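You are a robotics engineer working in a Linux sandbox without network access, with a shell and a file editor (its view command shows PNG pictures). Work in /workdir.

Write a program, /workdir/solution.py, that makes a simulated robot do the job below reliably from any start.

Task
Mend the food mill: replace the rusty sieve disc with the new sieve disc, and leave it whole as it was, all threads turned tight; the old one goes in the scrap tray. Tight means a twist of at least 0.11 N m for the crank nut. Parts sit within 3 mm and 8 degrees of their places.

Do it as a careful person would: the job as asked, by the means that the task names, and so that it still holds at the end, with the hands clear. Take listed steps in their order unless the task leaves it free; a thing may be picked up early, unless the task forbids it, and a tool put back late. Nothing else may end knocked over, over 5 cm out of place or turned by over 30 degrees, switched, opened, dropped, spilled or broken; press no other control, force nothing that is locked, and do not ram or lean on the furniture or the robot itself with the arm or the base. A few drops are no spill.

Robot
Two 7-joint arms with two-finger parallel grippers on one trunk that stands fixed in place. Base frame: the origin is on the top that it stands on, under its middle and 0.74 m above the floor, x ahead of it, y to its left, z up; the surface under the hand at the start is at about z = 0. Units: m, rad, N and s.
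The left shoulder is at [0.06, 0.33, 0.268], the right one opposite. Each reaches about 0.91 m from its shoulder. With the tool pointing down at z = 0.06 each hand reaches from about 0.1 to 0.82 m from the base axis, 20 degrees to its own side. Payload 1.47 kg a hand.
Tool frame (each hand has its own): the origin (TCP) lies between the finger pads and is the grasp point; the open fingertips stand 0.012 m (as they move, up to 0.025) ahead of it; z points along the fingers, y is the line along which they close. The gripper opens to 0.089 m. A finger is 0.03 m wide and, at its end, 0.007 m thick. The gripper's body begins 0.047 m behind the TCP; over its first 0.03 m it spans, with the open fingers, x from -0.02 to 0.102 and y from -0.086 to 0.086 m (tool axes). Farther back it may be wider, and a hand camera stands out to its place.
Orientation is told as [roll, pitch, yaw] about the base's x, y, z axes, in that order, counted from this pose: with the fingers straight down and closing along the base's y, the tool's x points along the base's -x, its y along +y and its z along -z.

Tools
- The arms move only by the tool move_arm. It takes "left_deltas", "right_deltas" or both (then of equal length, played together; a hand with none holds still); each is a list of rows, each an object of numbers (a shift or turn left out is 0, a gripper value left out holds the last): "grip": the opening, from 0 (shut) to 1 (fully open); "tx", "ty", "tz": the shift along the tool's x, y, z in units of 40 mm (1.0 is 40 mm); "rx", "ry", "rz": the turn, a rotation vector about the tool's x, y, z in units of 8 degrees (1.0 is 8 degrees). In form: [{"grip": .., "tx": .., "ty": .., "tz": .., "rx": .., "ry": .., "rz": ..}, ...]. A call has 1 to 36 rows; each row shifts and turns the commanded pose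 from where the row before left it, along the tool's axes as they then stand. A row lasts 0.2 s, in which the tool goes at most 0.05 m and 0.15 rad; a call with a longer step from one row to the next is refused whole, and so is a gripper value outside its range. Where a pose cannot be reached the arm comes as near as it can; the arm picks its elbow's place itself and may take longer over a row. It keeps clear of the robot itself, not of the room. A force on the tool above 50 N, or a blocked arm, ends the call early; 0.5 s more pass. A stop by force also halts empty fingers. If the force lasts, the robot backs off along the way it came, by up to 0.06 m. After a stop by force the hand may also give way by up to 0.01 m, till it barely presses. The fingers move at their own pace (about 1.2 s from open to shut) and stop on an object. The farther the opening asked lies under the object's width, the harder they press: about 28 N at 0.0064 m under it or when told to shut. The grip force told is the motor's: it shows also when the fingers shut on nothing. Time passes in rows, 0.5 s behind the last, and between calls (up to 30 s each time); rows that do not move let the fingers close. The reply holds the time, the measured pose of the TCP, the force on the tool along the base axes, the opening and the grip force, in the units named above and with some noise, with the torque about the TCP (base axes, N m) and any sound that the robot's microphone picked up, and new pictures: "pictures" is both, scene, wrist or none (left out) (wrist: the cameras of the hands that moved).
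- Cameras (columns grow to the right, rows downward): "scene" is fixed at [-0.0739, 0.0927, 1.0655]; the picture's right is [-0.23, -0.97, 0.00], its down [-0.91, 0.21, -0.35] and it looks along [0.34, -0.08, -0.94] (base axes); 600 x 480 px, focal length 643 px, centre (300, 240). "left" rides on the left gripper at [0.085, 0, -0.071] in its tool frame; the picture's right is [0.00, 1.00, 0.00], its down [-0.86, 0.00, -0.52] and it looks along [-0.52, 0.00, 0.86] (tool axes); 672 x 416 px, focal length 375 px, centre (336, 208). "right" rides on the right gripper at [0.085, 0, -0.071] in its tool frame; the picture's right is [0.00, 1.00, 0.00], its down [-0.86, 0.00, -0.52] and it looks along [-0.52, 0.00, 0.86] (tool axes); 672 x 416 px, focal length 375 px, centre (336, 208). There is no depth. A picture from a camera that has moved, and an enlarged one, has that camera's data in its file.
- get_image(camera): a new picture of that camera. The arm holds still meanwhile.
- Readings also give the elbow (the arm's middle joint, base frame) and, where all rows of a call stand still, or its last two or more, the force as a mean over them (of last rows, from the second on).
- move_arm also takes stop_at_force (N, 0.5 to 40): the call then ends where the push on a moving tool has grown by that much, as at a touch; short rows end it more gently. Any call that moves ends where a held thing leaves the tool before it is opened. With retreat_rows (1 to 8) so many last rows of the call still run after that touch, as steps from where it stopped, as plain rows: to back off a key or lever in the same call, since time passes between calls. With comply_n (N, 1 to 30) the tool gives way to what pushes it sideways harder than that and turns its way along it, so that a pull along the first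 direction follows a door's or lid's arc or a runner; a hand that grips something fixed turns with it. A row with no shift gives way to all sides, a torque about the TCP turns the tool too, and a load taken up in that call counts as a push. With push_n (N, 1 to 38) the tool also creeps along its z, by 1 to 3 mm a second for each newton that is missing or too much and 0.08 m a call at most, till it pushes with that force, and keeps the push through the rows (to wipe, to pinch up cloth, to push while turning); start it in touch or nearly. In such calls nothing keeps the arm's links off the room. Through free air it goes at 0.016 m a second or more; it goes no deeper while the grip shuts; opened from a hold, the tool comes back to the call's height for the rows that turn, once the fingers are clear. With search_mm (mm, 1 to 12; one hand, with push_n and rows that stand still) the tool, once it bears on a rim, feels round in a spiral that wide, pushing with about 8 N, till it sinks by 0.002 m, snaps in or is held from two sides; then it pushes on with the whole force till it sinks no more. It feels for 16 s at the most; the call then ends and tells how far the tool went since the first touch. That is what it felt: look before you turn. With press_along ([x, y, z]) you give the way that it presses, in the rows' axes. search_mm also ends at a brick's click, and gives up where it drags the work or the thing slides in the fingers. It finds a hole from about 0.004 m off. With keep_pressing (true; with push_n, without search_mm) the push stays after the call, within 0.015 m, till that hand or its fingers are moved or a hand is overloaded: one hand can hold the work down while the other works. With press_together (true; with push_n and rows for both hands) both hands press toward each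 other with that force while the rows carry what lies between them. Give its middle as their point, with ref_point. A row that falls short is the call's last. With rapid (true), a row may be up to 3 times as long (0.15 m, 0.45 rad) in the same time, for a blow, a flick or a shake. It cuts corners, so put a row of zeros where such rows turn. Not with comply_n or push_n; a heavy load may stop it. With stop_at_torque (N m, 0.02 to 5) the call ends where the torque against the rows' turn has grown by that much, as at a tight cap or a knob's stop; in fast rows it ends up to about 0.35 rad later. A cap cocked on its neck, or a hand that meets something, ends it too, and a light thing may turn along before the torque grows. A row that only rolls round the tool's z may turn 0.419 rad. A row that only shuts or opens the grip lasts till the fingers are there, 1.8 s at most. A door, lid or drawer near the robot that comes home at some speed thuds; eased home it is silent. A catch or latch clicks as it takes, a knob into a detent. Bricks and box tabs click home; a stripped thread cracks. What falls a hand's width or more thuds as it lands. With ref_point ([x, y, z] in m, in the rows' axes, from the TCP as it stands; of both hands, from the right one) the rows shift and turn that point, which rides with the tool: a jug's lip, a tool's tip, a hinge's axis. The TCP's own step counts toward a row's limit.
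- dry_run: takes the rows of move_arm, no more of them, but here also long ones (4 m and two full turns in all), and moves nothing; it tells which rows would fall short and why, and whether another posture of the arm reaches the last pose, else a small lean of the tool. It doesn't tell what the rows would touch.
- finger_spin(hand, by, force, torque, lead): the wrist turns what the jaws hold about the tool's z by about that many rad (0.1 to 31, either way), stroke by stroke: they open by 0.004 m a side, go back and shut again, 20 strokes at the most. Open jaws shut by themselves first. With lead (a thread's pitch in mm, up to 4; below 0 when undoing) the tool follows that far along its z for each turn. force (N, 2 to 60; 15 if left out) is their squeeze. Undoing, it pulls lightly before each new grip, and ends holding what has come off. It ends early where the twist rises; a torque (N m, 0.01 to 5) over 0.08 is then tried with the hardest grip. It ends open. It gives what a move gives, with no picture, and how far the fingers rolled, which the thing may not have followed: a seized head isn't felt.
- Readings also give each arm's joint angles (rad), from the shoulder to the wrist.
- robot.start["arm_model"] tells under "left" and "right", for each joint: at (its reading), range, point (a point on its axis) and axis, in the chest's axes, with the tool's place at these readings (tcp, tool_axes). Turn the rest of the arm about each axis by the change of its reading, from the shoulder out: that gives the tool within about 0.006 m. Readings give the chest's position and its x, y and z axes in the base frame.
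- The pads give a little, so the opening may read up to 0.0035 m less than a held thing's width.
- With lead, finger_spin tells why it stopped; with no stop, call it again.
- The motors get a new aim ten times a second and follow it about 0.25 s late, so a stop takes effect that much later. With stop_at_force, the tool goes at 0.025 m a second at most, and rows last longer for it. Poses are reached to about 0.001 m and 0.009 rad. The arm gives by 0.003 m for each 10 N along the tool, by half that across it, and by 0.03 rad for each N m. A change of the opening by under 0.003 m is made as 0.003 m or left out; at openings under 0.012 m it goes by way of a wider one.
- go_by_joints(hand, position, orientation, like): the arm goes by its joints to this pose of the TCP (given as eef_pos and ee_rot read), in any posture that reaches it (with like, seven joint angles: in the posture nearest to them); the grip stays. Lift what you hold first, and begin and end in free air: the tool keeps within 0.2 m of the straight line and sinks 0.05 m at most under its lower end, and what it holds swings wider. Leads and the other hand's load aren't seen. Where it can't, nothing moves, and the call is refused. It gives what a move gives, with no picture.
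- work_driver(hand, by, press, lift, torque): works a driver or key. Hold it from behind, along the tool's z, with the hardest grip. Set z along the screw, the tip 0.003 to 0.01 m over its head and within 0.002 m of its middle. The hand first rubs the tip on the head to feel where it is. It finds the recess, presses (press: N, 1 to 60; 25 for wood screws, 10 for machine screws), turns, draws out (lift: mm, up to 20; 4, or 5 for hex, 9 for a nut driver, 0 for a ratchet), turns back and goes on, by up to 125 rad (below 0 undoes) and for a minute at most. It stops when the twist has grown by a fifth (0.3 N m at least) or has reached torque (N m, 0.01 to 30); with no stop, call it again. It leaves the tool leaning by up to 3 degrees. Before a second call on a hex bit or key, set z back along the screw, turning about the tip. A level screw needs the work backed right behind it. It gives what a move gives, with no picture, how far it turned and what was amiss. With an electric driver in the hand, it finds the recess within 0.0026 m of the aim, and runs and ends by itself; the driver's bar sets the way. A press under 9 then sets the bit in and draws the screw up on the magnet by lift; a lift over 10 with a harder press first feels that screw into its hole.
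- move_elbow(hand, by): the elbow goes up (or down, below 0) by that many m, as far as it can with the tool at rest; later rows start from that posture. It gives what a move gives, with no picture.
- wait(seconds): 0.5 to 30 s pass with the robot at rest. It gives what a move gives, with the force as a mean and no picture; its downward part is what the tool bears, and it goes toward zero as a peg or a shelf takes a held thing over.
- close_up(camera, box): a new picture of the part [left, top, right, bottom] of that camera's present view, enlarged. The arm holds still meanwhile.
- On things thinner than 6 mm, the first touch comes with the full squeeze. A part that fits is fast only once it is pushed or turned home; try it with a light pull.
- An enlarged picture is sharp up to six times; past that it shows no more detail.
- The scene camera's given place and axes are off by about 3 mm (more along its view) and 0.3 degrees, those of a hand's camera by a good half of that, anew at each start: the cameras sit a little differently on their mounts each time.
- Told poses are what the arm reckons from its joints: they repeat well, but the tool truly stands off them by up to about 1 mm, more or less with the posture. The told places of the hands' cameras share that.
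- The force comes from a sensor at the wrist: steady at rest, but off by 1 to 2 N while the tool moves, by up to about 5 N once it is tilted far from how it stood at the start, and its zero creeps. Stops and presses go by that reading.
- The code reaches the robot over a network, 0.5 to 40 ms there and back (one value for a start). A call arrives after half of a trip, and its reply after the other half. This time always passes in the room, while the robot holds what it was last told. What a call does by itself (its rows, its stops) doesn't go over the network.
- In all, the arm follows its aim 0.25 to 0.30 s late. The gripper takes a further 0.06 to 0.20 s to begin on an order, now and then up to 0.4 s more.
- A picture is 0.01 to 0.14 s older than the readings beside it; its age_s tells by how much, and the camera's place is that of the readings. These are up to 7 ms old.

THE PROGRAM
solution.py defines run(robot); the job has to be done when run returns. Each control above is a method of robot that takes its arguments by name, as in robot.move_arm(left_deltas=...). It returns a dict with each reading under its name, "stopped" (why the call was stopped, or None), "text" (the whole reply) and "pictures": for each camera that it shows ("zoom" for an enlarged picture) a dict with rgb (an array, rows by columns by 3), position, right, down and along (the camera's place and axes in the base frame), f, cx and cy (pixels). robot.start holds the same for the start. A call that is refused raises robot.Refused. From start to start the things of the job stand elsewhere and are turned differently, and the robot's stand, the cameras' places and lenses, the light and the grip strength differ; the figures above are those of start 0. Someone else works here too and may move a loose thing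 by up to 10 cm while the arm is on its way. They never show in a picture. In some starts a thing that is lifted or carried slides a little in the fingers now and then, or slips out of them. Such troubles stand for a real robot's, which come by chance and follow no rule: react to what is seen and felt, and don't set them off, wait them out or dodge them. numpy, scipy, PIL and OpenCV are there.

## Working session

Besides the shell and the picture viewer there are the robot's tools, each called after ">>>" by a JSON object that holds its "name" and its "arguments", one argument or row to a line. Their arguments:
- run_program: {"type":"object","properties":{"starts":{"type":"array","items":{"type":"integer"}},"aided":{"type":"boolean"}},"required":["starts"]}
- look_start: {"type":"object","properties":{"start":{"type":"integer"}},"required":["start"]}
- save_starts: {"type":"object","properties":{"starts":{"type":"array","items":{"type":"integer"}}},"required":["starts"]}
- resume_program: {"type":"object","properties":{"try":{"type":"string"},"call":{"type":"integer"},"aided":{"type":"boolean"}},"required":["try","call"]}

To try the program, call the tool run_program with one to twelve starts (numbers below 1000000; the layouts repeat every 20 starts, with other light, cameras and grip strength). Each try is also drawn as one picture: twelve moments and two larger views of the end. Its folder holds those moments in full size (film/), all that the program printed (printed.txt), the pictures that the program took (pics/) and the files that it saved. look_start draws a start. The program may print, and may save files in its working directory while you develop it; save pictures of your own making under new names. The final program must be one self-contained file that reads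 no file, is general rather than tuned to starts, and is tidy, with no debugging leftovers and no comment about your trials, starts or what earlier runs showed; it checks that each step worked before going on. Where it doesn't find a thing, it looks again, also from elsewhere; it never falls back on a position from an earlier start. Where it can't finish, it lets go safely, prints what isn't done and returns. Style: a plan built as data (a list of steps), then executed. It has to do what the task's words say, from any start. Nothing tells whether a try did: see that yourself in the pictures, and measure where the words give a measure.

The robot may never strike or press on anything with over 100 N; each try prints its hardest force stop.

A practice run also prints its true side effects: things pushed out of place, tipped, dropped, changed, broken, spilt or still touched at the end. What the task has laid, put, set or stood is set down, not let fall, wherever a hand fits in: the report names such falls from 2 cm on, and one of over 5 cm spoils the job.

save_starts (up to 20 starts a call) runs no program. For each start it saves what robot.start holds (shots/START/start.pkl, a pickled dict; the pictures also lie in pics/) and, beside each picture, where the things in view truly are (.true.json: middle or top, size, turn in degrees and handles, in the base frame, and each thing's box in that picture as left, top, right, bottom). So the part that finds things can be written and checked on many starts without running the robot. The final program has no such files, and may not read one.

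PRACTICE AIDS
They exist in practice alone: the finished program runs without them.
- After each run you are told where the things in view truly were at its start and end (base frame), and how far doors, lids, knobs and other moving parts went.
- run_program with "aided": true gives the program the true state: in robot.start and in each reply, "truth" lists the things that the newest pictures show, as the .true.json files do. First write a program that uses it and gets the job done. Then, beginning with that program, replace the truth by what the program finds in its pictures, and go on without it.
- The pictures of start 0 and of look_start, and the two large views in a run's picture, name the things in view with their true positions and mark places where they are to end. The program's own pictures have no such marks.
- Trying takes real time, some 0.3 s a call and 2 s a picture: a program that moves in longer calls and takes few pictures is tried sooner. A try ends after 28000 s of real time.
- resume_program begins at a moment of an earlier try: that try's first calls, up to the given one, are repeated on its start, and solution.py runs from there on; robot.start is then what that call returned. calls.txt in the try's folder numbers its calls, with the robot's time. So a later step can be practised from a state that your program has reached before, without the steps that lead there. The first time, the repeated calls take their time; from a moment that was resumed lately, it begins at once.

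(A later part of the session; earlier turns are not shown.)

```bash
cd /workdir && cat src/a_head.py src/b_shape.py src/c_things.py
```

```text
"""Mends the food mill: takes it apart, swaps the sieve disc and builds it up again.

Everything is found in the pictures of the hand cameras, by fitting edge models of the things.
Units are m, rad, N and s; places are in the robot's base frame. A hand's frame has its origin
at the TCP and the base's axes when the fingers point down: z runs from the fingers to the wrist,
y is the line along which they close, and the camera stands out towards -x.
"""
import copy
from contextlib import suppress
from dataclasses import dataclass, field, replace
from functools import cache, cached_property
from itertools import chain

import cv2
import numpy as np
from scipy.spatial import ConvexHull
from scipy.spatial.transform import Rotation

UP = np.array([0.0, 0.0, 1.0])


class Trouble(Exception):
    """Something did not go as planned; the step may be tried again."""


# ---------------------------------------------------------------- geometry

def wrap(angle, period=2 * np.pi):
    return (angle + period / 2) % period - period / 2


def heading(angle):
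    return np.array([np.cos(angle), np.sin(angle), 0.0])


def turned(vector):
    return Rotation.from_rotvec(vector).as_matrix()


def at_height(point, z):
    return np.array([point[0], point[1], z])


def apart(a, b):
    """Distance of two places as seen from above."""
    return float(np.hypot(a[0] - b[0], a[1] - b[1]))


def ring(radius, z, count, x=0.0):
    angles = (np.arange(count) + 0.5) * 2 * np.pi / count
    return np.c_[x + radius * np.cos(angles), radius * np.sin(angles), np.full(count, z)]


def lattice(low, high, step):
    """Points that fill a box, at most step apart."""
    axes = [np.linspace(a, b, int(np.ceil(abs(b - a) / step)) + 1) for a, b in zip(low, high)]
    return np.stack(np.meshgrid(*axes), -1).reshape(-1, 3)


def spread_out(points, count):
    """The indices of so many of the points, each as far as can be from those before it."""
    chosen, gaps = [], np.full(len(points), np.inf)
    for _ in range(count):
        chosen.append(gaps.argmax())
        gaps = np.minimum(gaps, np.linalg.norm(points - points[chosen[-1]], axis=1))
    return chosen


@dataclass
class Pose:
    p: np.ndarray = field(default_factory=lambda: np.zeros(3))
    R: np.ndarray = field(default_factory=lambda: np.eye(3))

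    @staticmethod
    def at(point, yaw=0.0, pitch=0.0):
        return Pose(np.array(point, float), turned(yaw * UP) @ turned([0, pitch, 0]))

    def __matmul__(self, other):
        return Pose(self.p + self.R @ other.p, self.R @ other.R)

    def inverse(self):
        return Pose(-self.R.T @ self.p, self.R.T)

    def apply(self, points):
        return np.asarray(points) @ self.R.T + self.p

    def raised(self, by):
        return Pose(self.p + by * UP, self.R)

    def backed(self, by):
        """Shifted along its own z."""
        return Pose(self.p + by * self.R[:, 2], self.R)

    def nudged(self, step, pivot):
        """Shifted by step[:3] and turned by step[3:] (outer axes) about a point of its own."""
        R = turned(step[3:]) @ self.R
        return Pose(self.apply(pivot) + step[:3] - R @ pivot, R)

    def angle_to(self, other):
        return float(np.arccos(np.clip((np.trace(self.R.T @ other.R) - 1) / 2, -1, 1)))

    @property
    def yaw(self):
        return float(np.arctan2(self.R[1, 0] - self.R[0, 1], self.R[0, 0] + self.R[1, 1]))

    @property
    def lean(self):
        """The turn that is left without the yaw, as a rotation vector."""
        return Rotation.from_matrix(turned(-self.yaw * UP) @ self.R).as_rotvec()

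    @property
    def tilt(self):
        return float(np.arccos(np.clip(self.R[2, 2], -1, 1)))


# ---------------------------------------------------------------- shapes

class Shape:
    """The edges of a thing, in its own frame, and the solids that may hide edges."""

    def __init__(self, middle=(0, 0, 0)):
        self.middle = np.array(middle, float)
        self.points, self.tangents = np.zeros((0, 3)), np.zeros((0, 3))
        self.tubes, self.solids = [], []

    @cached_property
    def underside(self):
        """The further edges that show from below."""
        return Shape()

    def edge(self, points, tangents):
        self.points = np.vstack([self.points, points])
        self.tangents = np.vstack([self.tangents, tangents])

    def circle(self, radius, z, count, x=0.0):
        self.edge(ring(radius, z, count, x), np.cross(UP, ring(1.0, 0.0, count)))

    def line(self, a, b, count):
        a, b = np.array(a, float), np.array(b, float)
        self.edge(a + np.linspace(0.12, 0.88, count)[:, None] * (b - a),
                  np.tile((b - a) / np.linalg.norm(b - a), (count, 1)))

    def square(self, half, z, count):
        corners = ring(half * np.sqrt(2), z, 4)
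        for k in range(4):
            self.line(corners[k - 1], corners[k], count)

    def tube(self, radius, a, b, count):
        """A round rod from a to b, of which the outline is seen."""
        self.tubes.append((radius, np.array(a, float), np.array(b, float), count))

    def cylinder(self, radius, z0, z1, x=0.0):
        self.solids.append(lambda p: (np.hypot(p[..., 0] - x, p[..., 1]) < radius) & (p[..., 2] > z0) & (p[..., 2] < z1))

    def box(self, low, high, frame=Pose()):
        def inside(p):
            p = frame.inverse().apply(p)
            return np.all((p > low) & (p < high), axis=-1)
        self.solids.append(inside)

    def outline(self, pose, eye):
        """Edge points and their tangents in the thing's own frame, as seen from eye."""
        eye = pose.inverse().apply(eye)
        sides = [self, self.underside] if eye[2] < 0 else [self]
        points, tangents = [side.points for side in sides], [side.tangents for side in sides]
        for radius, a, b, count in self.tubes:
            axis = (b - a) / np.linalg.norm(b - a)
            out = (eye - a) - axis * ((eye - a) @ axis)
            distance = np.linalg.norm(out)
            if distance < 2 * radius:
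                continue
            out, c = out / distance, radius / distance
            for side in (-1, 1):
                offset = radius * (c * out + side * np.sqrt(1 - c * c) * np.cross(axis, out))
                points.append(a + offset + np.linspace(0.08, 0.92, count)[:, None] * (b - a))
                tangents.append(np.tile(axis, (count, 1)))
        return np.vstack(points), np.vstack(tangents)

    def hides(self, pose, points, eye):
        """Which of the points this thing, standing at pose, hides from the eye."""
        back = pose.inverse()
        points, eye = back.apply(points), back.apply(eye)
        rays = eye - points
        rays /= np.linalg.norm(rays, axis=1, keepdims=True)
        steps = np.r_[np.arange(0.0012, 0.02, 0.0008), np.arange(0.02, 0.17, 0.0025)]
        probes = points[:, None] + steps[None, :, None] * rays[:, None]
        hidden = np.zeros(len(points), bool)
        for inside in self.solids:
            hidden |= inside(probes).any(axis=1)
        return hidden

    @cached_property
    def filling(self):
        """Points inside the thing, 3 mm apart and in no order."""
        edges = np.vstack([self.points, self.underside.points])
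        grid = lattice(edges.min(axis=0) - 0.003, edges.max(axis=0) + 0.003, 0.0015)
        grid = grid[np.any([inside(grid) for inside in self.solids], axis=0)]
        return np.random.default_rng(0).permutation(grid[np.unique(np.floor(grid / 0.003), axis=0, return_index=True)[1]])

    @cached_property
    def cloud(self):
        return np.vstack([self.points, self.underside.points, self.filling])

    @cached_property
    def aspects(self):
        """Directions all round, each with 48 of the edge points (from the middle) and tangents that show from there."""
        heights, angles = np.linspace(-0.995, 0.995, 160), 2.4 * np.arange(160)
        directions = np.c_[np.sqrt(1 - heights ** 2)[:, None] * np.c_[np.cos(angles), np.sin(angles)], heights]
        edges = []
        for eye in self.middle + 0.3 * directions:
            points, tangents = self.outline(Pose(), eye)
            shown = np.flatnonzero(~self.hides(Pose(), points, eye))
            shown = shown[spread_out(np.cross(points[shown], (eye - self.middle)), 48)]
            edges.append(np.vstack([points[shown] - self.middle, tangents[shown]]))
        return directions.astype(np.float32), np.array(edges, np.float32)


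# ---------------------------------------------------------------- the things of the job
# Each has its origin on its axis, level with its underside. The mill's handle points along its -x.

RIM_Z, RIM_RADIUS, POST_TOP, PITCH = 0.0922, 0.0919, 0.119, 0.00125
MILL_FEET = [0.099 * heading(angle) + 0.008 * UP for angle in np.radians([90, 210, 330])]
HANDLE_BOX = (-0.207, -0.012, 0.07), (-0.095, 0.012, 0.093)
TRAY_FLOOR = 0.004
ROBOT_FEET = [(0.06, 0.33), (0.06, -0.33), (0.0, 0.0)]
PADS = np.array([0, 0, -0.019])     # where the pads meet a part, in the hand's frame


def wall_radius(z):
    return np.interp(z, (0.032, RIM_Z), (0.061, 0.0877))


def in_bowl(points, margin):
    """Which of the points, counted from the foot of the mill's axis, lie in or over its bowl."""
    return (points[..., 2] > 0.03) & (np.hypot(points[..., 0], points[..., 1]) < wall_radius(points[..., 2]) + margin)


def rim_shape():
    shape = Shape((0, 0, RIM_Z))
    shape.solids.append(lambda p: (np.abs(np.hypot(p[..., 0], p[..., 1]) - wall_radius(p[..., 2]) - 0.002) < 0.002)
                        & (np.abs(p[..., 2] - 0.06) < 0.031))
    shape.circle(RIM_RADIUS, RIM_Z, 110)
    shape.circle(0.0867, RIM_Z, 110)
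    shape.cylinder(0.004, 0.03, POST_TOP)
    return shape


def handle_shape():
    shape = Shape((0, 0, RIM_Z))
    shape.tube(0.011, (-0.115, 0, 0.0815), (-0.198, 0, 0.0815), 16)
    for y in (-0.01, 0.01):
        shape.line((-0.093, y, 0.0833), (-0.111, y, 0.0833), 4)
    return shape


def mill_cloud():
    """Points all over the empty mill."""
    bowl = [ring(radius, np.interp(radius, (0.061, 0.0877), (0.032, RIM_Z)), 300) for radius in np.arange(0.054, 0.092, 0.0015)]
    feet = [foot + lattice((-0.008, -0.008, 0), (0.008, 0.008, 0), 0.002) for foot in MILL_FEET]
    legs = [np.linspace(foot, at_height(0.65 * foot, 0.04), 20) + offset for foot in MILL_FEET for offset in ring(0.002, 0.0, 6)]
    bar = lattice((-0.054, -0.006, 0.032), (0.054, 0.006, 0.032), 0.002)
    post = lattice((-0.005, -0.005, 0.032), (0.005, 0.005, POST_TOP), 0.002)
    return np.vstack([*bowl, *feet, *legs, bar, post, lattice(*HANDLE_BOX, 0.003)])


def tray_shape():
    shape = Shape((0, 0, 0.02))
    shape.square(0.0798, 0.02, 24)
    shape.square(0.0772, 0.02, 16)
    shape.underside.square(0.0798, 0.0, 4)
    shape.box((-0.078, -0.078, 0.0), (0.078, 0.078, TRAY_FLOOR))
    return shape


def disc_shape():
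    shape = Shape((0, 0, 0.008))
    shape.circle(0.0589, 0.0035, 90)
    shape.circle(0.011, 0.0035, 16)
    shape.circle(0.011, 0.02, 24)
    shape.circle(0.0045, 0.02, 12)
    shape.tube(0.011, (0, 0, 0.0035), (0, 0, 0.02), 4)
    shape.underside.circle(0.0589, 0.0, 90)
    shape.underside.circle(0.0045, 0.0, 12)
    shape.cylinder(0.0585, 0.0003, 0.0031)
    shape.cylinder(0.0106, 0.0003, 0.0197)
    return shape


def paddle_shape():
    shape = Shape((0, 0, 0.03))
    shape.circle(0.015, 0.018, 20)
    shape.circle(0.015, 0.0257, 30)
    shape.tube(0.015, (0, 0, 0.018), (0, 0, 0.0257), 3)
    shape.tube(0.011, (0, 0, 0.0257), (0, 0, 0.0578), 10)
    shape.circle(0.011, 0.0578, 24)
    shape.square(0.0075, 0.0578, 5)
    shape.square(0.0075, 0.068, 9)
    shape.circle(0.0045, 0.068, 12)
    for corner in ring(0.0075 * np.sqrt(2), 0.0578, 4):
        shape.line(corner, at_height(corner, 0.068), 3)
    shape.cylinder(0.0146, 0.018, 0.0254)
    shape.cylinder(0.0106, 0.025, 0.0575)
    shape.box((-0.0072, -0.0072, 0.057), (0.0072, 0.0072, 0.0677))
    for k in range(3):
        blade = Pose.at((0, 0, 0.0136), k * 2 * np.pi / 3) @ Pose(R=turned([0.76, 0, 0]))
        corners = blade.apply([(0.014, -0.009, 0), (0.0507, -0.0167, 0), (0.0507, 0.0154, 0), (0.014, 0.0145, 0)])
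        for a, b, count in zip(corners, corners[1:], (9, 6, 9)):
            shape.line(a, b, count)
        shape.box((0.014, -0.008, -0.0006), (0.049, 0.013, 0.0006), blade)
    return shape


def crank_shape():
    shape = Shape((0.03, 0, 0.01))
    shape.circle(0.0163, 0.0014, 30)
    shape.circle(0.0164, 0.014, 44)
    shape.tube(0.0164, (0, 0, 0.0014), (0, 0, 0.014), 4)
    shape.square(0.0081, 0.014, 8)
    shape.underside.square(0.0081, 0.0, 8)
    for y in (-0.008, 0.008):
        shape.line((0.012, y, 0.004), (0.068, y, 0.004), 14)
        shape.underside.line((0.012, y, 0.0), (0.073, y, 0.0), 14)
    shape.underside.line((0.0735, -0.008, 0.0), (0.0735, 0.008, 0.0), 5)
    shape.tube(0.0126, (0.0656, 0, 0.02), (0.0656, 0, 0.03), 4)
    shape.circle(0.0108, 0.0325, 14, x=0.0656)
    shape.cylinder(0.0159, 0.0017, 0.0137)
    shape.cylinder(0.0118, 0.016, 0.0305, x=0.0656)
    shape.cylinder(0.0065, 0.0003, 0.017, x=0.0656)
    shape.box((0, -0.0077, 0.0003), (0.073, 0.0077, 0.0037))
    return shape


def nut_shape():
    shape = Shape((0, 0, 0.0085))
    shape.circle(0.0143, 0.017, 40)
    shape.circle(0.0143, 0.0036, 24)
    shape.circle(0.0043, 0.016, 12)
    shape.tube(0.0146, (0, 0, 0.0036), (0, 0, 0.017), 5)
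    shape.circle(0.012, 0.0, 24)
    shape.underside.circle(0.0043, 0.0, 12)
    shape.cylinder(0.0135, 0.004, 0.0157)
    shape.cylinder(0.0115, 0.0004, 0.004)
    return shape


@dataclass
class Hold:
    """A way to hold a part."""
    pose: Pose              # the part's, in the hand's frame
    width: float            # between the fingers
    cost: float
    spread: float = 0.018   # how much wider they are opened

    @property
    def opening(self):
        return self.width + self.spread


def grips_round(centre, width, count=42):
    """Grips, as (centre, line of closing, width), from all sides across an upright cylinder."""
    return [(np.array(centre), heading(angle), width) for angle in np.linspace(0.5 * np.pi, 2.5 * np.pi, count, endpoint=False)]


def grips_on_faces(centres, width):
    return [(np.array(centre), side * UP, width) for centre in centres for side in (-1, 1)]


def holds_by(grips, swings, shifts, cost=0.0):
    """The holds that come of swinging a part about the line of closing and shifting it between the pads."""
    holds, easiest_up = [], turned([0, -0.28, 0]) @ UP      # the hand can lean farther with its camera upward
    for centre, closing, width in grips:
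        back = heading(0) if closing[2] else UP
        for swing in swings:
            R = turned([0, swing, 0]) @ np.array([np.cross(closing, back), closing, back])
            beyond_righting = max(0.0, np.arccos(np.clip(R[:, 2] @ easiest_up, -1, 1)) - 0.8)
            holds += [Hold(Pose(PADS + shift - R @ centre, R), width,
                           cost + 0.5 * Pose(R=R).tilt + 1.5 * beyond_righting + 15 * np.linalg.norm(shift)) for shift in shifts]
    return holds


@dataclass(eq=False)
class Thing:
    name: str
    shape: Shape
    radius: float           # round the shape's middle
    fill: float             # the share of that circle that it covers
    colour: str
    patch: np.ndarray       # points on it that have that colour
    least: float            # the quality from which on a fit counts
    period: float = 0.0     # the turn after which it looks the same; 0 if it is round
    grips: list = ()        # those that it is fitted with
    other_grips: list = ()
    seat_z: float = 0.0     # its underside's height in the mill
    entry_z: float = POST_TOP   # that height where it begins to slide on
    play: float = 0.0012    # how far it may be off there
    least_fallen: float = 0.28  # like least, for the evidence of how it has fallen

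    @cached_property
    def true_holds(self):
        return holds_by(self.grips, (0, -0.17, 0.17), [np.zeros(3)])

    @cached_property
    def all_holds(self):
        swings, shifts = np.radians(np.arange(0, 360, 12)), [np.array([x, 0, z]) for x in (0, -0.008, 0.008) for z in (0, -0.003, 0.006)]
        return holds_by(self.grips[::2] if len(self.grips) > 2 else self.grips, swings, shifts) + holds_by(self.other_grips, swings, shifts, 0.3)

    def is_held_true(self, pose):
        """Whether it can be fitted with this pose in the hand's frame."""
        return pose.tilt < 0.3 and bool(np.all(np.abs(pose.apply(self.grips[0][0]) - PADS) < (0.012, 0.004, 0.012)))


RIM, HANDLE, MILL_CLOUD = rim_shape(), handle_shape(), mill_cloud()
TRAY = Thing('scrap tray', tray_shape(), 0.11, 0.65, 'yellow', tray_shape().points[::2] * [0.99, 0.99, 1], 0.5, np.pi / 2)
OLD_DISC, NEW_DISC = (Thing(name, disc_shape(), 0.06, 0.9, colour, ring(0.045, 0.0035, 40), least, 0.0,
                            grips_round((0, 0, 0.013), 0.0215), grips_on_faces(ring(0.048, 0.0018, 24), 0.003),
                            seat_z=0.032, least_fallen=least - 0.06)
                      for name, colour, least in (('rusty sieve disc', 'rust', 0.38), ('new sieve disc', 'grey', 0.5)))
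PADDLE = Thing('paddle', paddle_shape(), 0.055, 0.25, 'any', ring(0.006, 0.068, 8), 0.42, 2 * np.pi,
               grips_round((0, 0, 0.045), 0.0218), seat_z=0.036, entry_z=POST_TOP - 0.018)
CRANK = Thing('crank', crank_shape(), 0.05, 0.25, 'red', ring(0.005, 0.03, 8, x=0.0656), 0.52, 2 * np.pi,
              grips_round((0, 0, 0.009), 0.0329, 2),
              grips_round((0, 0, 0.009), 0.0329, 18) + grips_round((0.0656, 0, 0.025), 0.0252, 18)
              + grips_round((0.035, 0, 0.002), 0.016, 2) + grips_on_faces([(0, 0, 0.007)], 0.014) + grips_on_faces([(0.035, 0, 0.002)], 0.004),
              seat_z=0.094, entry_z=0.104, play=0.0006)
NUT = Thing('crank nut', nut_shape(), 0.017, 0.8, 'black', ring(0.01, 0.017, 12), 0.4, 0.0,
            grips_round((0, 0, 0.0085), 0.0287), grips_on_faces([(0, 0, 0.0085)], 0.017), seat_z=0.1087, least_fallen=0.14)
STACK = (NEW_DISC, PADDLE, CRANK, NUT)
```

```bash
cd /workdir && cat src/d_view.py src/e_find.py
```

```text
# ---------------------------------------------------------------- pictures

COLOURS = {     # by the tint: the logarithms of red over green, of blue over green, and of green over the table's
    'any': lambda r, b, g: np.isfinite(g),
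    'red': lambda r, b, g: r > 0.5,
    'yellow': lambda r, b, g: (b < -0.4) & (r < 0.4),
    'rust': lambda r, b, g: (r > 0.12) & (r - b > 0.3),
    'grey': lambda r, b, g: (np.abs(r) < 0.2) & (r - b < 0.3),
    'black': lambda r, b, g: (np.abs(r) < 0.22) & (g < 0),
}
DOUBT_WEIGHT, PAINT = 0.6, 4.7


def finger_reach(opening):
    """How far the fingertips stand ahead of the TCP."""
    return float(np.interp(opening, [0, 0.02, 0.033, 0.05, 0.07, 0.089], [0.0246, 0.0256, 0.025, 0.0231, 0.019, 0.0126]))


def finger_boxes(opening):
    """Boxes, by two corners in the hand's frame, that enclose the fingers."""
    tip, inner = -finger_reach(opening) - 0.0015, opening / 2 - 0.0005
    boxes = [(0.0165, 0.0095, 0.0, 0.022), (0.0175, 0.016, 0.02, 0.045), (0.0185, 0.033, 0.04, 0.058), (0.0185, 0.06, 0.056, 0.075)]
    return [((-half, side * inner, tip + z0), (half, side * (inner + thick), tip + z1)) for side in (1, -1) for half, thick, z0, z1 in boxes]


def sample(image, x, y, nearest=False):
    """The image's values at these columns and rows; zero outside."""
    count, width = x.size, 1024
    maps = np.full((2, count // width + 1, width), -9, np.float32)
    maps.reshape(2, -1)[:, :count] = np.clip(x, -9, 9000).ravel(), np.clip(y, -9, 9000).ravel()
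    values = cv2.remap(image, maps[0], maps[1], cv2.INTER_NEAREST if nearest else cv2.INTER_LINEAR)
    return values.reshape((-1,) + image.shape[2:])[:count].reshape(x.shape + image.shape[2:])


class View:
    """A picture with its camera. mount is the camera's true place in the frame of its told one."""

    def __init__(self, picture, hand_pose, opening, mount, palette=None):
        rgb = np.asarray(picture['rgb'], np.float32)
        axes = np.array([picture['right'], picture['down'], picture['along']], float).T
        self.told = Pose(np.array(picture['position'], float), Rotation.from_matrix(axes).as_matrix())
        self.camera, self.hand_pose = self.told @ mount, hand_pose
        self.f, self.centre = picture['f'], np.array([picture['cx'], picture['cy']]) - 0.5
        self.tone = cv2.GaussianBlur(np.log(rgb + 25), (0, 0), 0.8)
        red, green, blue = cv2.split(np.log(cv2.GaussianBlur(rgb, (0, 0), 1.2) + 10))
        self.tint = np.dstack([red - green, blue - green, green])
        self.free = np.ones(rgb.shape[:2], np.uint8)
        for box in finger_boxes(opening):
            self.blank(hand_pose, box)
        self.free[:3] = self.free[-3:] = self.free[:, :3] = self.free[:, -3:] = 0
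        grey, table = self.palette = palette or self.own_palette()
        self.table = np.linalg.norm(self.tint[..., :2] - table[:2], axis=-1) < 0.45 * np.linalg.norm(table[:2] - grey)
        self.tint -= np.r_[grey, table[2]].astype(np.float32)
        self._fields = {}

    def blank(self, frame, box):
        corners = self.project(frame.apply(lattice(*box, 1.0)))
        cv2.fillConvexPoly(self.free, cv2.convexHull(corners.astype(np.int32)), 0)

    def in_hand_frame(self):
        view = copy.copy(self)
        view.camera = self.hand_pose.inverse() @ self.camera
        return view

    def kept_to(self, ground, mill):
        """The view without the mill's handle and without all that is not on this ground: the floor, and tall things."""
        rows, columns = np.indices(self.free.shape)
        rays = np.dstack([columns - self.centre[0], rows - self.centre[1], np.full(rows.shape, self.f)]) @ self.camera.R.T
        view = copy.copy(self)
        view.free, view._fields = self.free * ground(self.camera.p + rays * self.camera.p[2] / np.maximum(-rays[..., 2:], 1.0)), {}
        view.blank(mill, HANDLE_BOX)
        return view

    def silhouetting(self, part):
        """The view with all that is unlike the part painted over."""
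        view = copy.copy(self)
        view.tone = self.tone + self.doubt(part)[..., None] * (PAINT - self.tone)
        view._fields = {(part, 0.0): self.doubt(part)}
        return view

    def without(self, others):
        """The view without the edges that the other (shape, pose) account for."""
        view, field = copy.copy(self), self.edge_field().copy()
        for shape, pose in others:
            points, tangents = self.edges(shape, pose, others)
            for a, b in zip(*(self.project(pose.apply(points + way * tangents)).round().astype(int) for way in (-0.003, 0.003))):
                cv2.line(field, a.tolist(), b.tolist(), (0, 0), 4)
        view._fields = {0.0: field}
        return view

    def project(self, points):
        local = self.camera.inverse().apply(points)
        return self.centre + self.f * local[..., :2] / np.maximum(local[..., 2:], 0.005)

    def pixel_size(self, point):
        return float(np.linalg.norm(point - self.camera.p)) / self.f

    def at(self, image, points):
        pixels = self.project(points)
        return sample(image, pixels[..., 0], pixels[..., 1], nearest=True)

    def sees(self, points):
        return self.at(self.free, points) > 0

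    def own_palette(self):
        """The tint of the fingers, which are grey, and the commonest other one: from high above the table, the table's."""
        grey = np.median(self.tint[cv2.erode(1 - self.free, np.ones((25, 25), np.uint8)) > 0][:, :2], axis=0)
        tints = self.tint[self.free > 0][::7]
        tints = tints[np.linalg.norm(tints[:, :2] - grey, axis=1) > 0.18]
        if len(tints) < 500:
            raise Trouble('the table is not in view')
        counts, r, b = np.histogram2d(*tints.T[:2], bins=24, range=[(-1.2, 1.2)] * 2)
        i, j = np.unravel_index(counts.argmax(), counts.shape)
        return grey, np.median(tints[np.linalg.norm(tints[:, :2] - (r[i] + 0.05, b[j] + 0.05), axis=1) < 0.15], axis=0)

    def shows_table(self, points):
        return self.at(self.free * self.table, points) > 0

    def open_to(self, points, others):
        """Which of the points are in view and not hidden by one of the other (shape, pose)."""
        keep = self.sees(points)
        for shape, pose in others:
            if keep.any():
                keep[keep] = ~shape.hides(pose, points[keep], self.camera.p)
        return keep

    def shows(self, colour, points, others=()):
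        """Of the points that can be seen, the share that has this colour."""
        if not COLOURS[colour](*self.at(self.tint, points).T).any():
            return 0.0
        tints = self.at(self.tint, points[self.open_to(points, others)])
        return float(COLOURS[colour](*tints.T).sum() / max(len(tints), 4))

    def edge_field(self, blur=0.0):
        """Per pixel, the edge's direction as a doubled angle, with a length of 0 to 1 for its clearness."""
        if blur not in self._fields:
            if blur:
                self._fields[blur] = cv2.GaussianBlur(self.edge_field(), (0, 0), blur) * float(np.hypot(1, blur / 1.5))
            else:
                gx, gy = (cv2.Sobel(self.tone, cv2.CV_32F, *order) / 8 for order in ((1, 0), (0, 1)))
                xx, yy, xy = (gx * gx).sum(2), (gy * gy).sum(2), (gx * gy).sum(2)
                weight = self.free / (xx + yy + 0.06 ** 2)
                self._fields[blur] = np.dstack([(xx - yy) * weight, 2 * xy * weight]).astype(np.float32)
        return self._fields[blur]

    def doubt(self, part, blur=0.0):
        """Per pixel, from 0 to 1: how unlike this part it looks."""
        if (part, blur) not in self._fields:
            r, b, g = cv2.split(self.tint)
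            if blur:
                doubt = cv2.GaussianBlur(self.doubt(part), (0, 0), blur)
            elif part.colour == 'black':
                doubt = np.clip(np.interp(r - b, (-0.2, -0.1, 0.04, 0.1), (1, 0, 0, 1)) + np.interp(g, (-0.3, 0.0), (0, 1)), 0, 1)
            else:
                doubt = self.table | COLOURS['yellow'](r, b, g) & (g > 0.2)
            self._fields[part, blur] = (doubt * self.free).astype(np.float32)
        return self._fields[part, blur]

    def normals(self, points, tangents):
        pixels = self.project(points)
        along = self.project(points + 1e-4 * tangents) - pixels
        along /= np.linalg.norm(along, axis=-1, keepdims=True) + 1e-9
        return pixels, np.stack([-along[..., 1], along[..., 0]], -1)

    def edges(self, shape, pose, others=(), in_view=True):
        """The shape's edge points and tangents (own frame) that neither it nor the other (shape, pose) hide."""
        points, tangents = shape.outline(pose, self.camera.p)
        keep = self.sees(pose.apply(points)) if in_view else np.ones(len(points), bool)
        for other, where in [(shape, pose), *others]:
            keep[keep] = ~other.hides(where, pose.apply(points[keep]), self.camera.p)
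        return points[keep], tangents[keep]

    def agreement(self, points, tangents, shifts=np.zeros((1, 3)), blur=0.0):
        """For each shift, the sum of how well the picture's edges lie along the given ones (up to 1 each)."""
        _, n = self.normals(points, tangents)
        doubled = np.c_[n[:, 0] ** 2 - n[:, 1] ** 2, 2 * n[:, 0] * n[:, 1]].astype(np.float32).ravel()
        local = self.camera.inverse().apply(points).astype(np.float32)
        shifts = (shifts @ self.camera.R).astype(np.float32)
        sums = []
        for chunk in np.array_split(shifts, len(shifts) // 2000 + 1):
            x, y, z = (local[None, :, k] + chunk[:, None, k] for k in range(3))
            scale = np.float32(self.f) / np.maximum(z, np.float32(0.005))
            found = sample(self.edge_field(blur), x * scale + float(self.centre[0]), y * scale + float(self.centre[1]))
            sums.append(found.reshape(len(chunk), -1) @ doubled)
        return np.concatenate(sums)

    def likelihoods(self, part, middles, turns, blur):
        """For many poses at once, given by the part's middle and a rotation matrix each: mean agreement less mean doubt."""
        def pixels(x, y):
            return float(self.f) * x + float(self.centre[0]), float(self.f) * y + float(self.centre[1])

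        (directions, edges), inner = part.shape.aspects, (part.shape.filling[:20] - part.shape.middle).astype(np.float32)
        middles, turns = self.camera.inverse().apply(middles).astype(np.float32), (self.camera.R.T @ turns).astype(np.float32)
        means = []
        for chunk in np.array_split(np.arange(len(middles)), len(middles) // 2000 + 1):
            aspect = (-np.einsum('ni,nij->nj', middles[chunk], turns[chunk]) @ directions.T).argmax(axis=1)
            points, tangents = np.split(turns[chunk] @ edges[aspect].transpose(0, 2, 1), 2, axis=2)
            points += middles[chunk, :, None]
            x, y = (points[:, k] / np.maximum(points[:, 2], np.float32(0.005)) for k in (0, 1))
            dx, dy = tangents[:, 0] - x * tangents[:, 2], tangents[:, 1] - y * tangents[:, 2]
            found = sample(self.edge_field(blur), *pixels(x, y))
            agreement = (found[..., 0] * (dy * dy - dx * dx) - found[..., 1] * 2 * dx * dy) / (dx * dx + dy * dy + 1e-6)
            points = turns[chunk] @ inner.T + middles[chunk, :, None]
            doubt = sample(self.doubt(part, blur), *pixels(*(points[:, k] / np.maximum(points[:, 2], np.float32(0.005)) for k in (0, 1))))
            means.append(agreement.mean(axis=1) - DOUBT_WEIGHT * doubt.mean(axis=1))
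        return np.concatenate(means)

    def pull(self, points, tangents, reach):
        """Where the picture's edges within reach (pixels) pull these points to: targets, normals, weights."""
        pixels, normals = self.normals(points, tangents)
        offsets = np.arange(-round(2 * reach) - 2, round(2 * reach) + 3) / 2
        across = pixels[:, None] + offsets[None, :, None] * normals[:, None]
        side = np.c_[normals[:, 1], -normals[:, 0]][:, None]
        profile = sum(sample(self.tone, *np.moveaxis(across + k * side, -1, 0)) for k in (-2, -1, 0, 1, 2)) / 5
        slope = np.linalg.norm(profile[:, 2:] - profile[:, :-2], axis=2)
        before, middle, after = slope[:, :-2], slope[:, 1:-1], slope[:, 2:]
        merit = np.sqrt(middle) * ((middle >= before) & (middle > after)) * np.exp(-(offsets[2:-2] / reach) ** 2)
        best = np.arange(len(pixels)), merit.argmax(axis=1)
        bend = np.minimum((before - 2 * middle + after)[best], -1e-6)
        offset = offsets[2:-2][best[1]] + np.clip(0.5 * (before - after)[best] / bend, -0.5, 0.5) / 2
        clearness = (merit[best] > 0) * middle[best] ** 2 / (middle[best] ** 2 + 0.05 ** 2)
        return pixels + offset[:, None] * normals, normals, np.sqrt(clearness / (1 + (2 * offset / reach) ** 2)) / 2

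    def misfit(self, points, pull):
        targets, normals, weights = pull
        return ((self.project(points) - targets) * normals).sum(1) * weights


# ---------------------------------------------------------------- fitting shapes to pictures

FLAT = np.array([0.005, 0.005, 0, 0, 0, 0.1])       # slack of x, y, z and the turns for a thing that stands


def quality(views, shape, pose, others=()):
    """How well the pictures show the shape's edges, from 0 to 1; a shape that is mostly out of view counts less."""
    total, count = 0.0, 0
    for view in views:
        points, tangents = view.edges(shape, pose, others)
        total += view.agreement(pose.apply(points), tangents @ pose.R.T)[0]
        count += len(points)
    return float(total / max(count, 0.2 * len(shape.points), 16))


def search(views, shape, guesses, span, others=()):
    """Slides each guessed pose over a grid (span: half its sides); gives the best place of each, best first."""
    span = np.array(span, float)
    pixel = min(view.pixel_size(guesses[0].apply(shape.middle)) for view in views)
    places = 40000 / len(guesses) if span.max() > 0.05 else 600
    step = max(1.6 * pixel, 2 * (np.prod(span[span > 0]) / places) ** (1 / np.count_nonzero(span)))
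    shifts = np.stack(np.meshgrid(*[np.arange(-round(s / step), round(s / step) + 1) * step for s in span]), -1).reshape(-1, 3)
    found = []
    for pose in guesses:
        scores, count = 0.0, 1
        for view in views:
            points, tangents = view.edges(shape, pose, others, in_view=False)
            blur = round(step / view.pixel_size(pose.apply(shape.middle))) / 2
            scores = scores + view.agreement(pose.apply(points), tangents @ pose.R.T, shifts, blur)
            count += len(points)
        found.append((scores.max() / count, Pose(pose.p + shifts[scores.argmax()], pose.R)))
    return [pose for _, pose in sorted(found, key=lambda item: -item[0])]


def gauss_newton(misfit, state, slack):
    """One step for the state, whose parts may stray from zero by about slack (0: fixed)."""
    free = np.flatnonzero(slack)
    base = misfit(state)
    columns = np.array([(misfit(state + 1e-5 * np.eye(len(state))[k]) - base) / 1e-5 for k in free]).T
    prior = 1 / np.asarray(slack, float)[free] ** 2
    state = state.copy()
    state[free] -= np.linalg.solve(columns.T @ columns + np.diag(prior), columns.T @ base + prior * state[free])
    return state


def refine(views, shape, guess, slack, others=()):
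    """The pose near guess that lays the shape's edges on those of the views."""
    state = np.zeros(6)
    for turn, reach in enumerate((4, 3, 2, 2, 1.5, 1.5)):
        pose = guess.nudged(state, shape.middle)
        if turn % 3 == 0:
            edges = [(view, *view.edges(shape, pose, others)) for view in views]
        pulls = [(view, points, view.pull(pose.apply(points), tangents @ pose.R.T, reach))
                 for view, points, tangents in edges if len(points) >= 10]
        if not pulls:
            break
        state = gauss_newton(lambda trial: np.concatenate([view.misfit(guess.nudged(trial, shape.middle).apply(points), pull)
                                                           for view, points, pull in pulls]), state, slack)
    return guess.nudged(state, shape.middle)


def locate(views, shape, guesses, span, slack, others=()):
    """Searches round the guesses and refines the best few; gives the best quality with its pose."""
    chosen = []
    for pose in search(views, shape, guesses, span, others):
        if len(chosen) < 4 or len(chosen) < 6 and all(pose.angle_to(other) > 0.3 for other in chosen):
            chosen.append(pose)
    fits = [refine(views, shape, pose, slack, others) for pose in chosen]
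    return max(((quality(views, shape, pose, others), pose) for pose in fits), key=lambda item: item[0])


def calibrate(views, centre):
    """From views of the rim with the hand turned different ways: the camera's mount and the rim's centre."""
    def rim_for(state):
        for view in views:
            view.camera = view.told @ Pose(state[:3], turned(state[3:6]))
        return Pose(centre + np.r_[state[6:], 0])

    def misfit(state):
        rim = rim_for(state)
        return np.concatenate([view.misfit(rim.apply(points), pull) for view, points, pull in pulls])

    rims = [locate([view], RIM, [Pose(centre)], (0.008, 0.008, 0.006), (0.005, 0.005, 0.005, 0.01, 0.01, 0))[1] for view in views]
    state = np.zeros(8)
    for reach in (2, 3, 3, 2, 2, 1.5, 1.5):
        pulls = []
        for view, rim in zip(views, rims):
            points, tangents = view.edges(RIM, rim)
            pulls.append((view, points, view.pull(rim.apply(points), tangents @ rim.R.T, reach)))
        state = gauss_newton(misfit, state, [0.003] * 3 + [0.004] * 3 + [0.01] * 2)
        rims = [rim_for(state)] * len(views)
    return Pose(state[:3], turned(state[3:6])), rims[0].p


# ---------------------------------------------------------------- finding the things

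def find_rim(views, near, span, others=(), depth=0.0):
    """The foot of the mill's axis, within span of near; depth is the doubt about the camera's height."""
    score, pose = locate(views, RIM, [Pose(near)], (span, span, depth), (0.01, 0.01, depth, 0, 0, 0), others)
    note('rim', score, pose.p)  #D
    return at_height(pose.p, 0.0) if score > 0.5 else None


def find_handle(views, centre, others=()):
    """The yaw of the mill that stands at centre, from its red handle."""
    spine = np.linspace((-0.12, 0, 0.09), (-0.195, 0, 0.09), 16)
    guesses = [Pose.at(centre, yaw) for yaw in np.radians(np.arange(0, 360, 0.75))]
    guesses = [pose for pose in guesses if any(view.shows('red', pose.apply(spine), others) > 0.8 for view in views)]
    if not guesses:
        return None
    pose = refine(views, HANDLE, max(guesses, key=lambda guess: quality(views, HANDLE, guess, others)), (0, 0, 0, 0, 0, 0.1), others)
    note('handle', quality(views, HANDLE, pose, others), np.degrees(pose.yaw))  #D
    return pose.yaw if quality(views, HANDLE, pose, others) > 0.5 else None


def blots(view, thing, near, span):
    """Places round near where something of about the thing's size lies on the bare table, likeliest first."""
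    cell = 0.004
    steps = np.arange(-span - thing.radius - 0.03, span + thing.radius + 0.03, cell)
    grid = np.stack(np.meshgrid(near[0] + steps, near[1] + steps, [thing.shape.middle[2]]), -1)[:, :, 0]
    table = view.shows_table(grid).astype(np.float32)
    cover = view.sees(grid) - table
    reach = int((thing.radius + 0.022) / cell)
    radii = cell * np.hypot(*np.mgrid[-reach:reach + 1, -reach:reach + 1])
    inner, outer = radii < thing.radius, (radii > thing.radius + 0.006) & (radii < thing.radius + 0.022)
    fill, spill, bare = (cv2.filter2D(image, -1, kernel / kernel.sum(), borderType=cv2.BORDER_CONSTANT)
                         for image, kernel in ((cover, inner), (cover, outer), (table, outer)))
    score = cv2.GaussianBlur((fill - spill) / thing.fill, (0, 0), max(1.0, 0.2 * thing.radius / cell))
    peaks = (score >= cv2.dilate(score, np.ones((9, 9)))) & (score > 0.25) & (bare > 0.25)
    peaks &= np.linalg.norm(grid[..., :2] - near[:2], axis=-1) < span
    for foot in ROBOT_FEET:
        peaks &= np.linalg.norm(grid[..., :2] - foot, axis=-1) > 0.09
    return grid[peaks][np.argsort(-score[peaks])][:5]


def yaws_of(thing, step=0.2):
    return np.linspace(0, thing.period, max(1, int(thing.period / step)), endpoint=False)


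def about_middle(thing, middle, R):
    return Pose(middle - R @ thing.shape.middle, R)


def find_standing(view, thing, near, span, others=(), expected=None):
    """The quality and the pose of a thing that stands where it is expected, or on the table within span of near."""
    slack = FLAT * [1, 1, 1, 1, 1, thing.period > 0]
    fits = []
    if expected is not None:
        guesses = [expected.nudged(np.r_[np.zeros(5), yaw], thing.shape.middle) for yaw in ((-0.2, 0, 0.2) if thing.period else (0,))]
        fits.append(locate([view], thing.shape, guesses, (0.012, 0.012, 0), slack, others))
    if not fits or fits[0][0] < thing.least + 0.15:
        reach = max(0.012, 0.4 * thing.radius)
        for middle in blots(view, thing, near, span):
            guesses = [about_middle(thing, middle, turned(yaw * UP)) for yaw in yaws_of(thing)]
            fits.append(locate([view], thing.shape, guesses, (reach, reach, 0), slack, others))
    note('standing', thing.name, [(round(s, 2), p.p.round(3), view.shows(thing.colour, p.apply(thing.patch), others)) for s, p in fits])  #D
    fits = [(score, pose) for score, pose in fits if score > thing.least and view.shows(thing.colour, pose.apply(thing.patch), others) > 0.45]
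    return max(fits, key=lambda item: item[0], default=(0, None))


def find_near(views, part, expected, others=(), loose=False):
    """The part's pose at about the expected place, or None. A loose part may also be higher, lower or tipped."""
    slack = FLAT * [1, 1, 1, 1, 1, part.period > 0] + np.array([0, 0, 0.003, 0.03, 0.1, 0]) * loose
    pitches = (0, 0.12, 0.24, 0.36) if loose and part is CRANK else (expected.lean[1],)
    fits = []
    for turns in (np.arange(-2, 3) * 0.06, yaws_of(part, 0.1)) if part.period else ([0.0],):
        if not fits or fits[0][0] < part.least + 0.1:
            guesses = [Pose.at(expected.p, expected.yaw + turn, pitch) for pitch in pitches for turn in turns]
            fits.append(locate(views, part.shape, guesses, (0.006, 0.006, 0.004 * loose), slack, others))
    score, pose = max(fits, key=lambda fit: fit[0])
    note('near', part.name, score, pose.p * 1e3, np.degrees(pose.yaw), np.degrees(pose.lean), len(fits))  #D
    return pose if score > part.least else None


def find_held(view, part, hold):
    """The part's pose in the hand's frame: as it last was, rolled between the pads, or slid; None if it is not seen."""
    views, twist = [view.in_hand_frame()], 0.04 if part.period else 0
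    pivot = hold.inverse().apply(PADS)

    def guesses(start, axis, step, count):
        return [start.nudged(np.r_[0, 0, 0, k * step * axis], pivot) for k in range(-count, count + 1)]

    rolls = guesses(hold, hold.R[:, 2], 0.05, 7 if part.period else 0)
    best = locate(views, part.shape, rolls, (0.004, 0, 0), (0.003, 0.0005, 0.0005, 0.01, 0.04, twist))
    for count in (5, 18):
        if count == 5 or best[0] < part.least + 0.1:
            swings = [pose for roll in rolls[1::2] or rolls for pose in guesses(roll, np.array([0, 1, 0]), 0.09, count)]
            slid = locate(views, part.shape, swings, (0.012, 0, 0.014), (0.003, 0.0005, 0.003, 0.01, 0.06, twist))
            note('held', part.name, best[0], best[1].p * 1e3, np.degrees(best[1].lean), np.degrees(best[1].yaw - hold.yaw), '|', slid[0], slid[1].p * 1e3, np.degrees(slid[1].lean), np.degrees(slid[1].yaw - hold.yaw))  #D
            best = slid if slid[0] > best[0] + 0.05 else best
    return best[1] if best[0] > part.least else None


def coloured(views, part, points, mill, may_hide):
    """Those of the points at which the views show the part's colour, if the mill's bowl does not hide them."""
    def through_bowl(eye):
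        crossings = [points + np.clip((z - points[:, 2:]) / (eye[2] - points[:, 2:]), 0, 1) * (eye - points) for z in (0.035, 0.06, RIM_Z)]
        inside = np.array([in_bowl(crossing - mill.p, 0.004) for crossing in crossings])
        return inside.any(axis=0) & ~(inside.all(axis=0) & in_bowl(points - mill.p, 0.004))

    hidden = np.array([through_bowl(view.camera.p) for view in views])
    seen = np.array([view.sees(points) for view in views]) & ~hidden
    shown = seen & [COLOURS[part.colour](*view.at(view.tint, points).T) & (view.at(view.doubt(part), points) < 0.6) for view in views]
    return points[shown.sum(axis=0) >= np.maximum(2 - hidden.any(axis=0), seen.sum(axis=0) - may_hide)]


def unsteadiness(height):
    """How much it tells against a pose on the table that the part's middle is so high."""
    return 5 * np.maximum(0.0, height - 0.016)


def breed(views, part, anchors, on_table):
    """Tries the part in random attitudes with its colour at the anchors, and climbs from the best to a few good poses."""
    random, shape, count = np.random.default_rng(len(anchors)), part.shape, min(200000, 2000 * len(anchors))
    turns = Rotation.random(count, random_state=random).as_matrix()
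    middles = random.choice(anchors, count) + random.uniform(-0.002, 0.002, (count, 3))
    middles += np.einsum('nij,nj->ni', turns, shape.middle - random.choice(part.patch, count))
    outermost = shape.cloud[ConvexHull(shape.cloud).vertices] - shape.middle
    outermost = outermost[spread_out(outermost, 64)].astype(np.float32)

    def scores(middles, turns, spread):
        if on_table:
            middles[:, 2] = -(turns[:, 2].astype(np.float32) @ outermost.T).min(axis=1)
        found = [np.maximum(-0.1, view.likelihoods(part, middles, turns, round(spread / view.pixel_size(anchors[0])) / 2)) for view in views]
        return np.mean(found, axis=0) - on_table * 0.5 * unsteadiness(middles[:, 2])

    order = np.argsort(-scores(middles, turns, min(0.008, 0.25 * part.radius)))
    middles, turns = middles[order], turns[order]
    for spread, count in ((0.005, 3000), (0.004, 1500), (0.003, 800), (0.002, 400), (0.0015, 250), (0.001, 150), (0.001, 100)):
        steps = random.normal(0, 0.6 * spread, (count, 24, 6)) * (np.arange(24) > 0)[:, None]
        middles = (middles[:count, None] + steps[:len(middles), :, :3]).reshape(-1, 3)
        turns = turned(steps[:len(turns), :, 3:].reshape(-1, 3) / (0.7 * part.radius)) @ np.repeat(turns[:count], 24, axis=0)
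        found = scores(middles, turns, spread).reshape(-1, 24)
        order = (24 * np.arange(len(found)) + found.argmax(axis=1))[np.argsort(-found.max(axis=1))]
        middles, turns = middles[order], turns[order]
    poses = []
    for middle, R in zip(middles, turns):
        pose = about_middle(part, middle, R)
        if len(poses) < 8 and all(np.linalg.norm(pose.p - other.p) + 0.02 * np.linalg.norm((R - other.R)[:, 2 * (not part.period):]) > 0.006 for other in poses):
            poses.append(pose)
    return poses


def evidence(views, part, pose, others):
    """Like quality, but the part has to be well in view and what it covers has to look like it; also the count of edges."""
    inner, sums = pose.apply(part.shape.filling[:120]), np.zeros(5)
    for view in views:
        points, tangents = view.edges(part.shape, pose, in_view=False)
        points, tangents = pose.apply(points), tangents @ pose.R.T
        single = np.unique(view.project(points) // (0.003 / view.pixel_size(pose.p)), axis=0, return_index=True)[1]
        shown = single[view.open_to(points[single], others)]
        doubts = view.at(view.doubt(part), inner[view.open_to(inner, others)])
        sums += view.agreement(points[shown], tangents[shown])[0], len(shown), len(single), doubts.sum(), len(doubts)
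    agreement, shown, whole, doubt, covered = sums
    return agreement / max(shown, 0.45 * whole, 16) - DOUBT_WEIGHT * doubt / max(covered, 1), shown


def places_to_lie(part, near, span, mill):
    """Points that a fallen part may cover: those in the mill, and those on the table within span of near."""
    inside = lattice((-0.11, -0.11, 0.035), (0.11, 0.11, 0.14), 0.004)
    outside = at_height(near, 0.0) + lattice((-span, -span, 0.005), (span, span, min(0.06, 2 * part.radius)), 0.005)
    return mill.p + inside[in_bowl(inside, 0.015)], outside[~in_bowl(outside - mill.p, 0.005)]


def find_fallen(views, part, near, span, mill, others, guesses=()):
    """The evidence to spare and the part's pose, however it lies in the mill or on the table within span of near."""
    guesses = list(guesses)
    cleared = [view.without(others) for view in views + [view.silhouetting(part) for view in views if part is NUT]]
    for points, on_table in zip(places_to_lie(part, near, span, mill), (False, True)):
        anchors = coloured(views, part, points, mill, may_hide=not on_table)
        note('anchors', len(anchors))  #D
        guesses += breed(cleared[-len(views):], part, anchors, on_table) if len(anchors) else []

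    def fit(guess):
        pose = refine(views, part.shape, guess, (0.003, 0.003, 0.002, 0.1, 0.1, 0.1), others)
        cloud = pose.apply(part.shape.cloud)
        score, count = evidence(cleared, part, pose, others)
        if not in_bowl(cloud - mill.p, -0.004).any():
            score -= unsteadiness(pose.apply(part.shape.middle)[2]) + 10 * max(0.0, cloud[:, 2].min() - 0.006)
        score -= 50 * max(0.0, -0.004 - cloud[:, 2].min()) + 0.06 * (pose.tilt > 2 and part is not NUT)
        note_fit(score, count, pose)  #D
        return (score - part.least_fallen) * count, score - part.least_fallen, pose

    fits = sorted(map(fit, guesses), key=lambda fit: -fit[0])
    if not part.period:     # its two faces look much alike
        fits += [fit(pose.nudged(np.r_[0, 0, 0, turn], part.shape.middle * (part is NUT))) for *_, pose in fits[:3] for turn in (np.zeros(3), np.pi * pose.R[:, 0])]
    _, spare, pose = max(fits, key=lambda fit: fit[0])
    note('fallen', part.name, note_fit(part.least_fallen))  #D
    return (spare, pose) if spare > 0 else (0, None)
```

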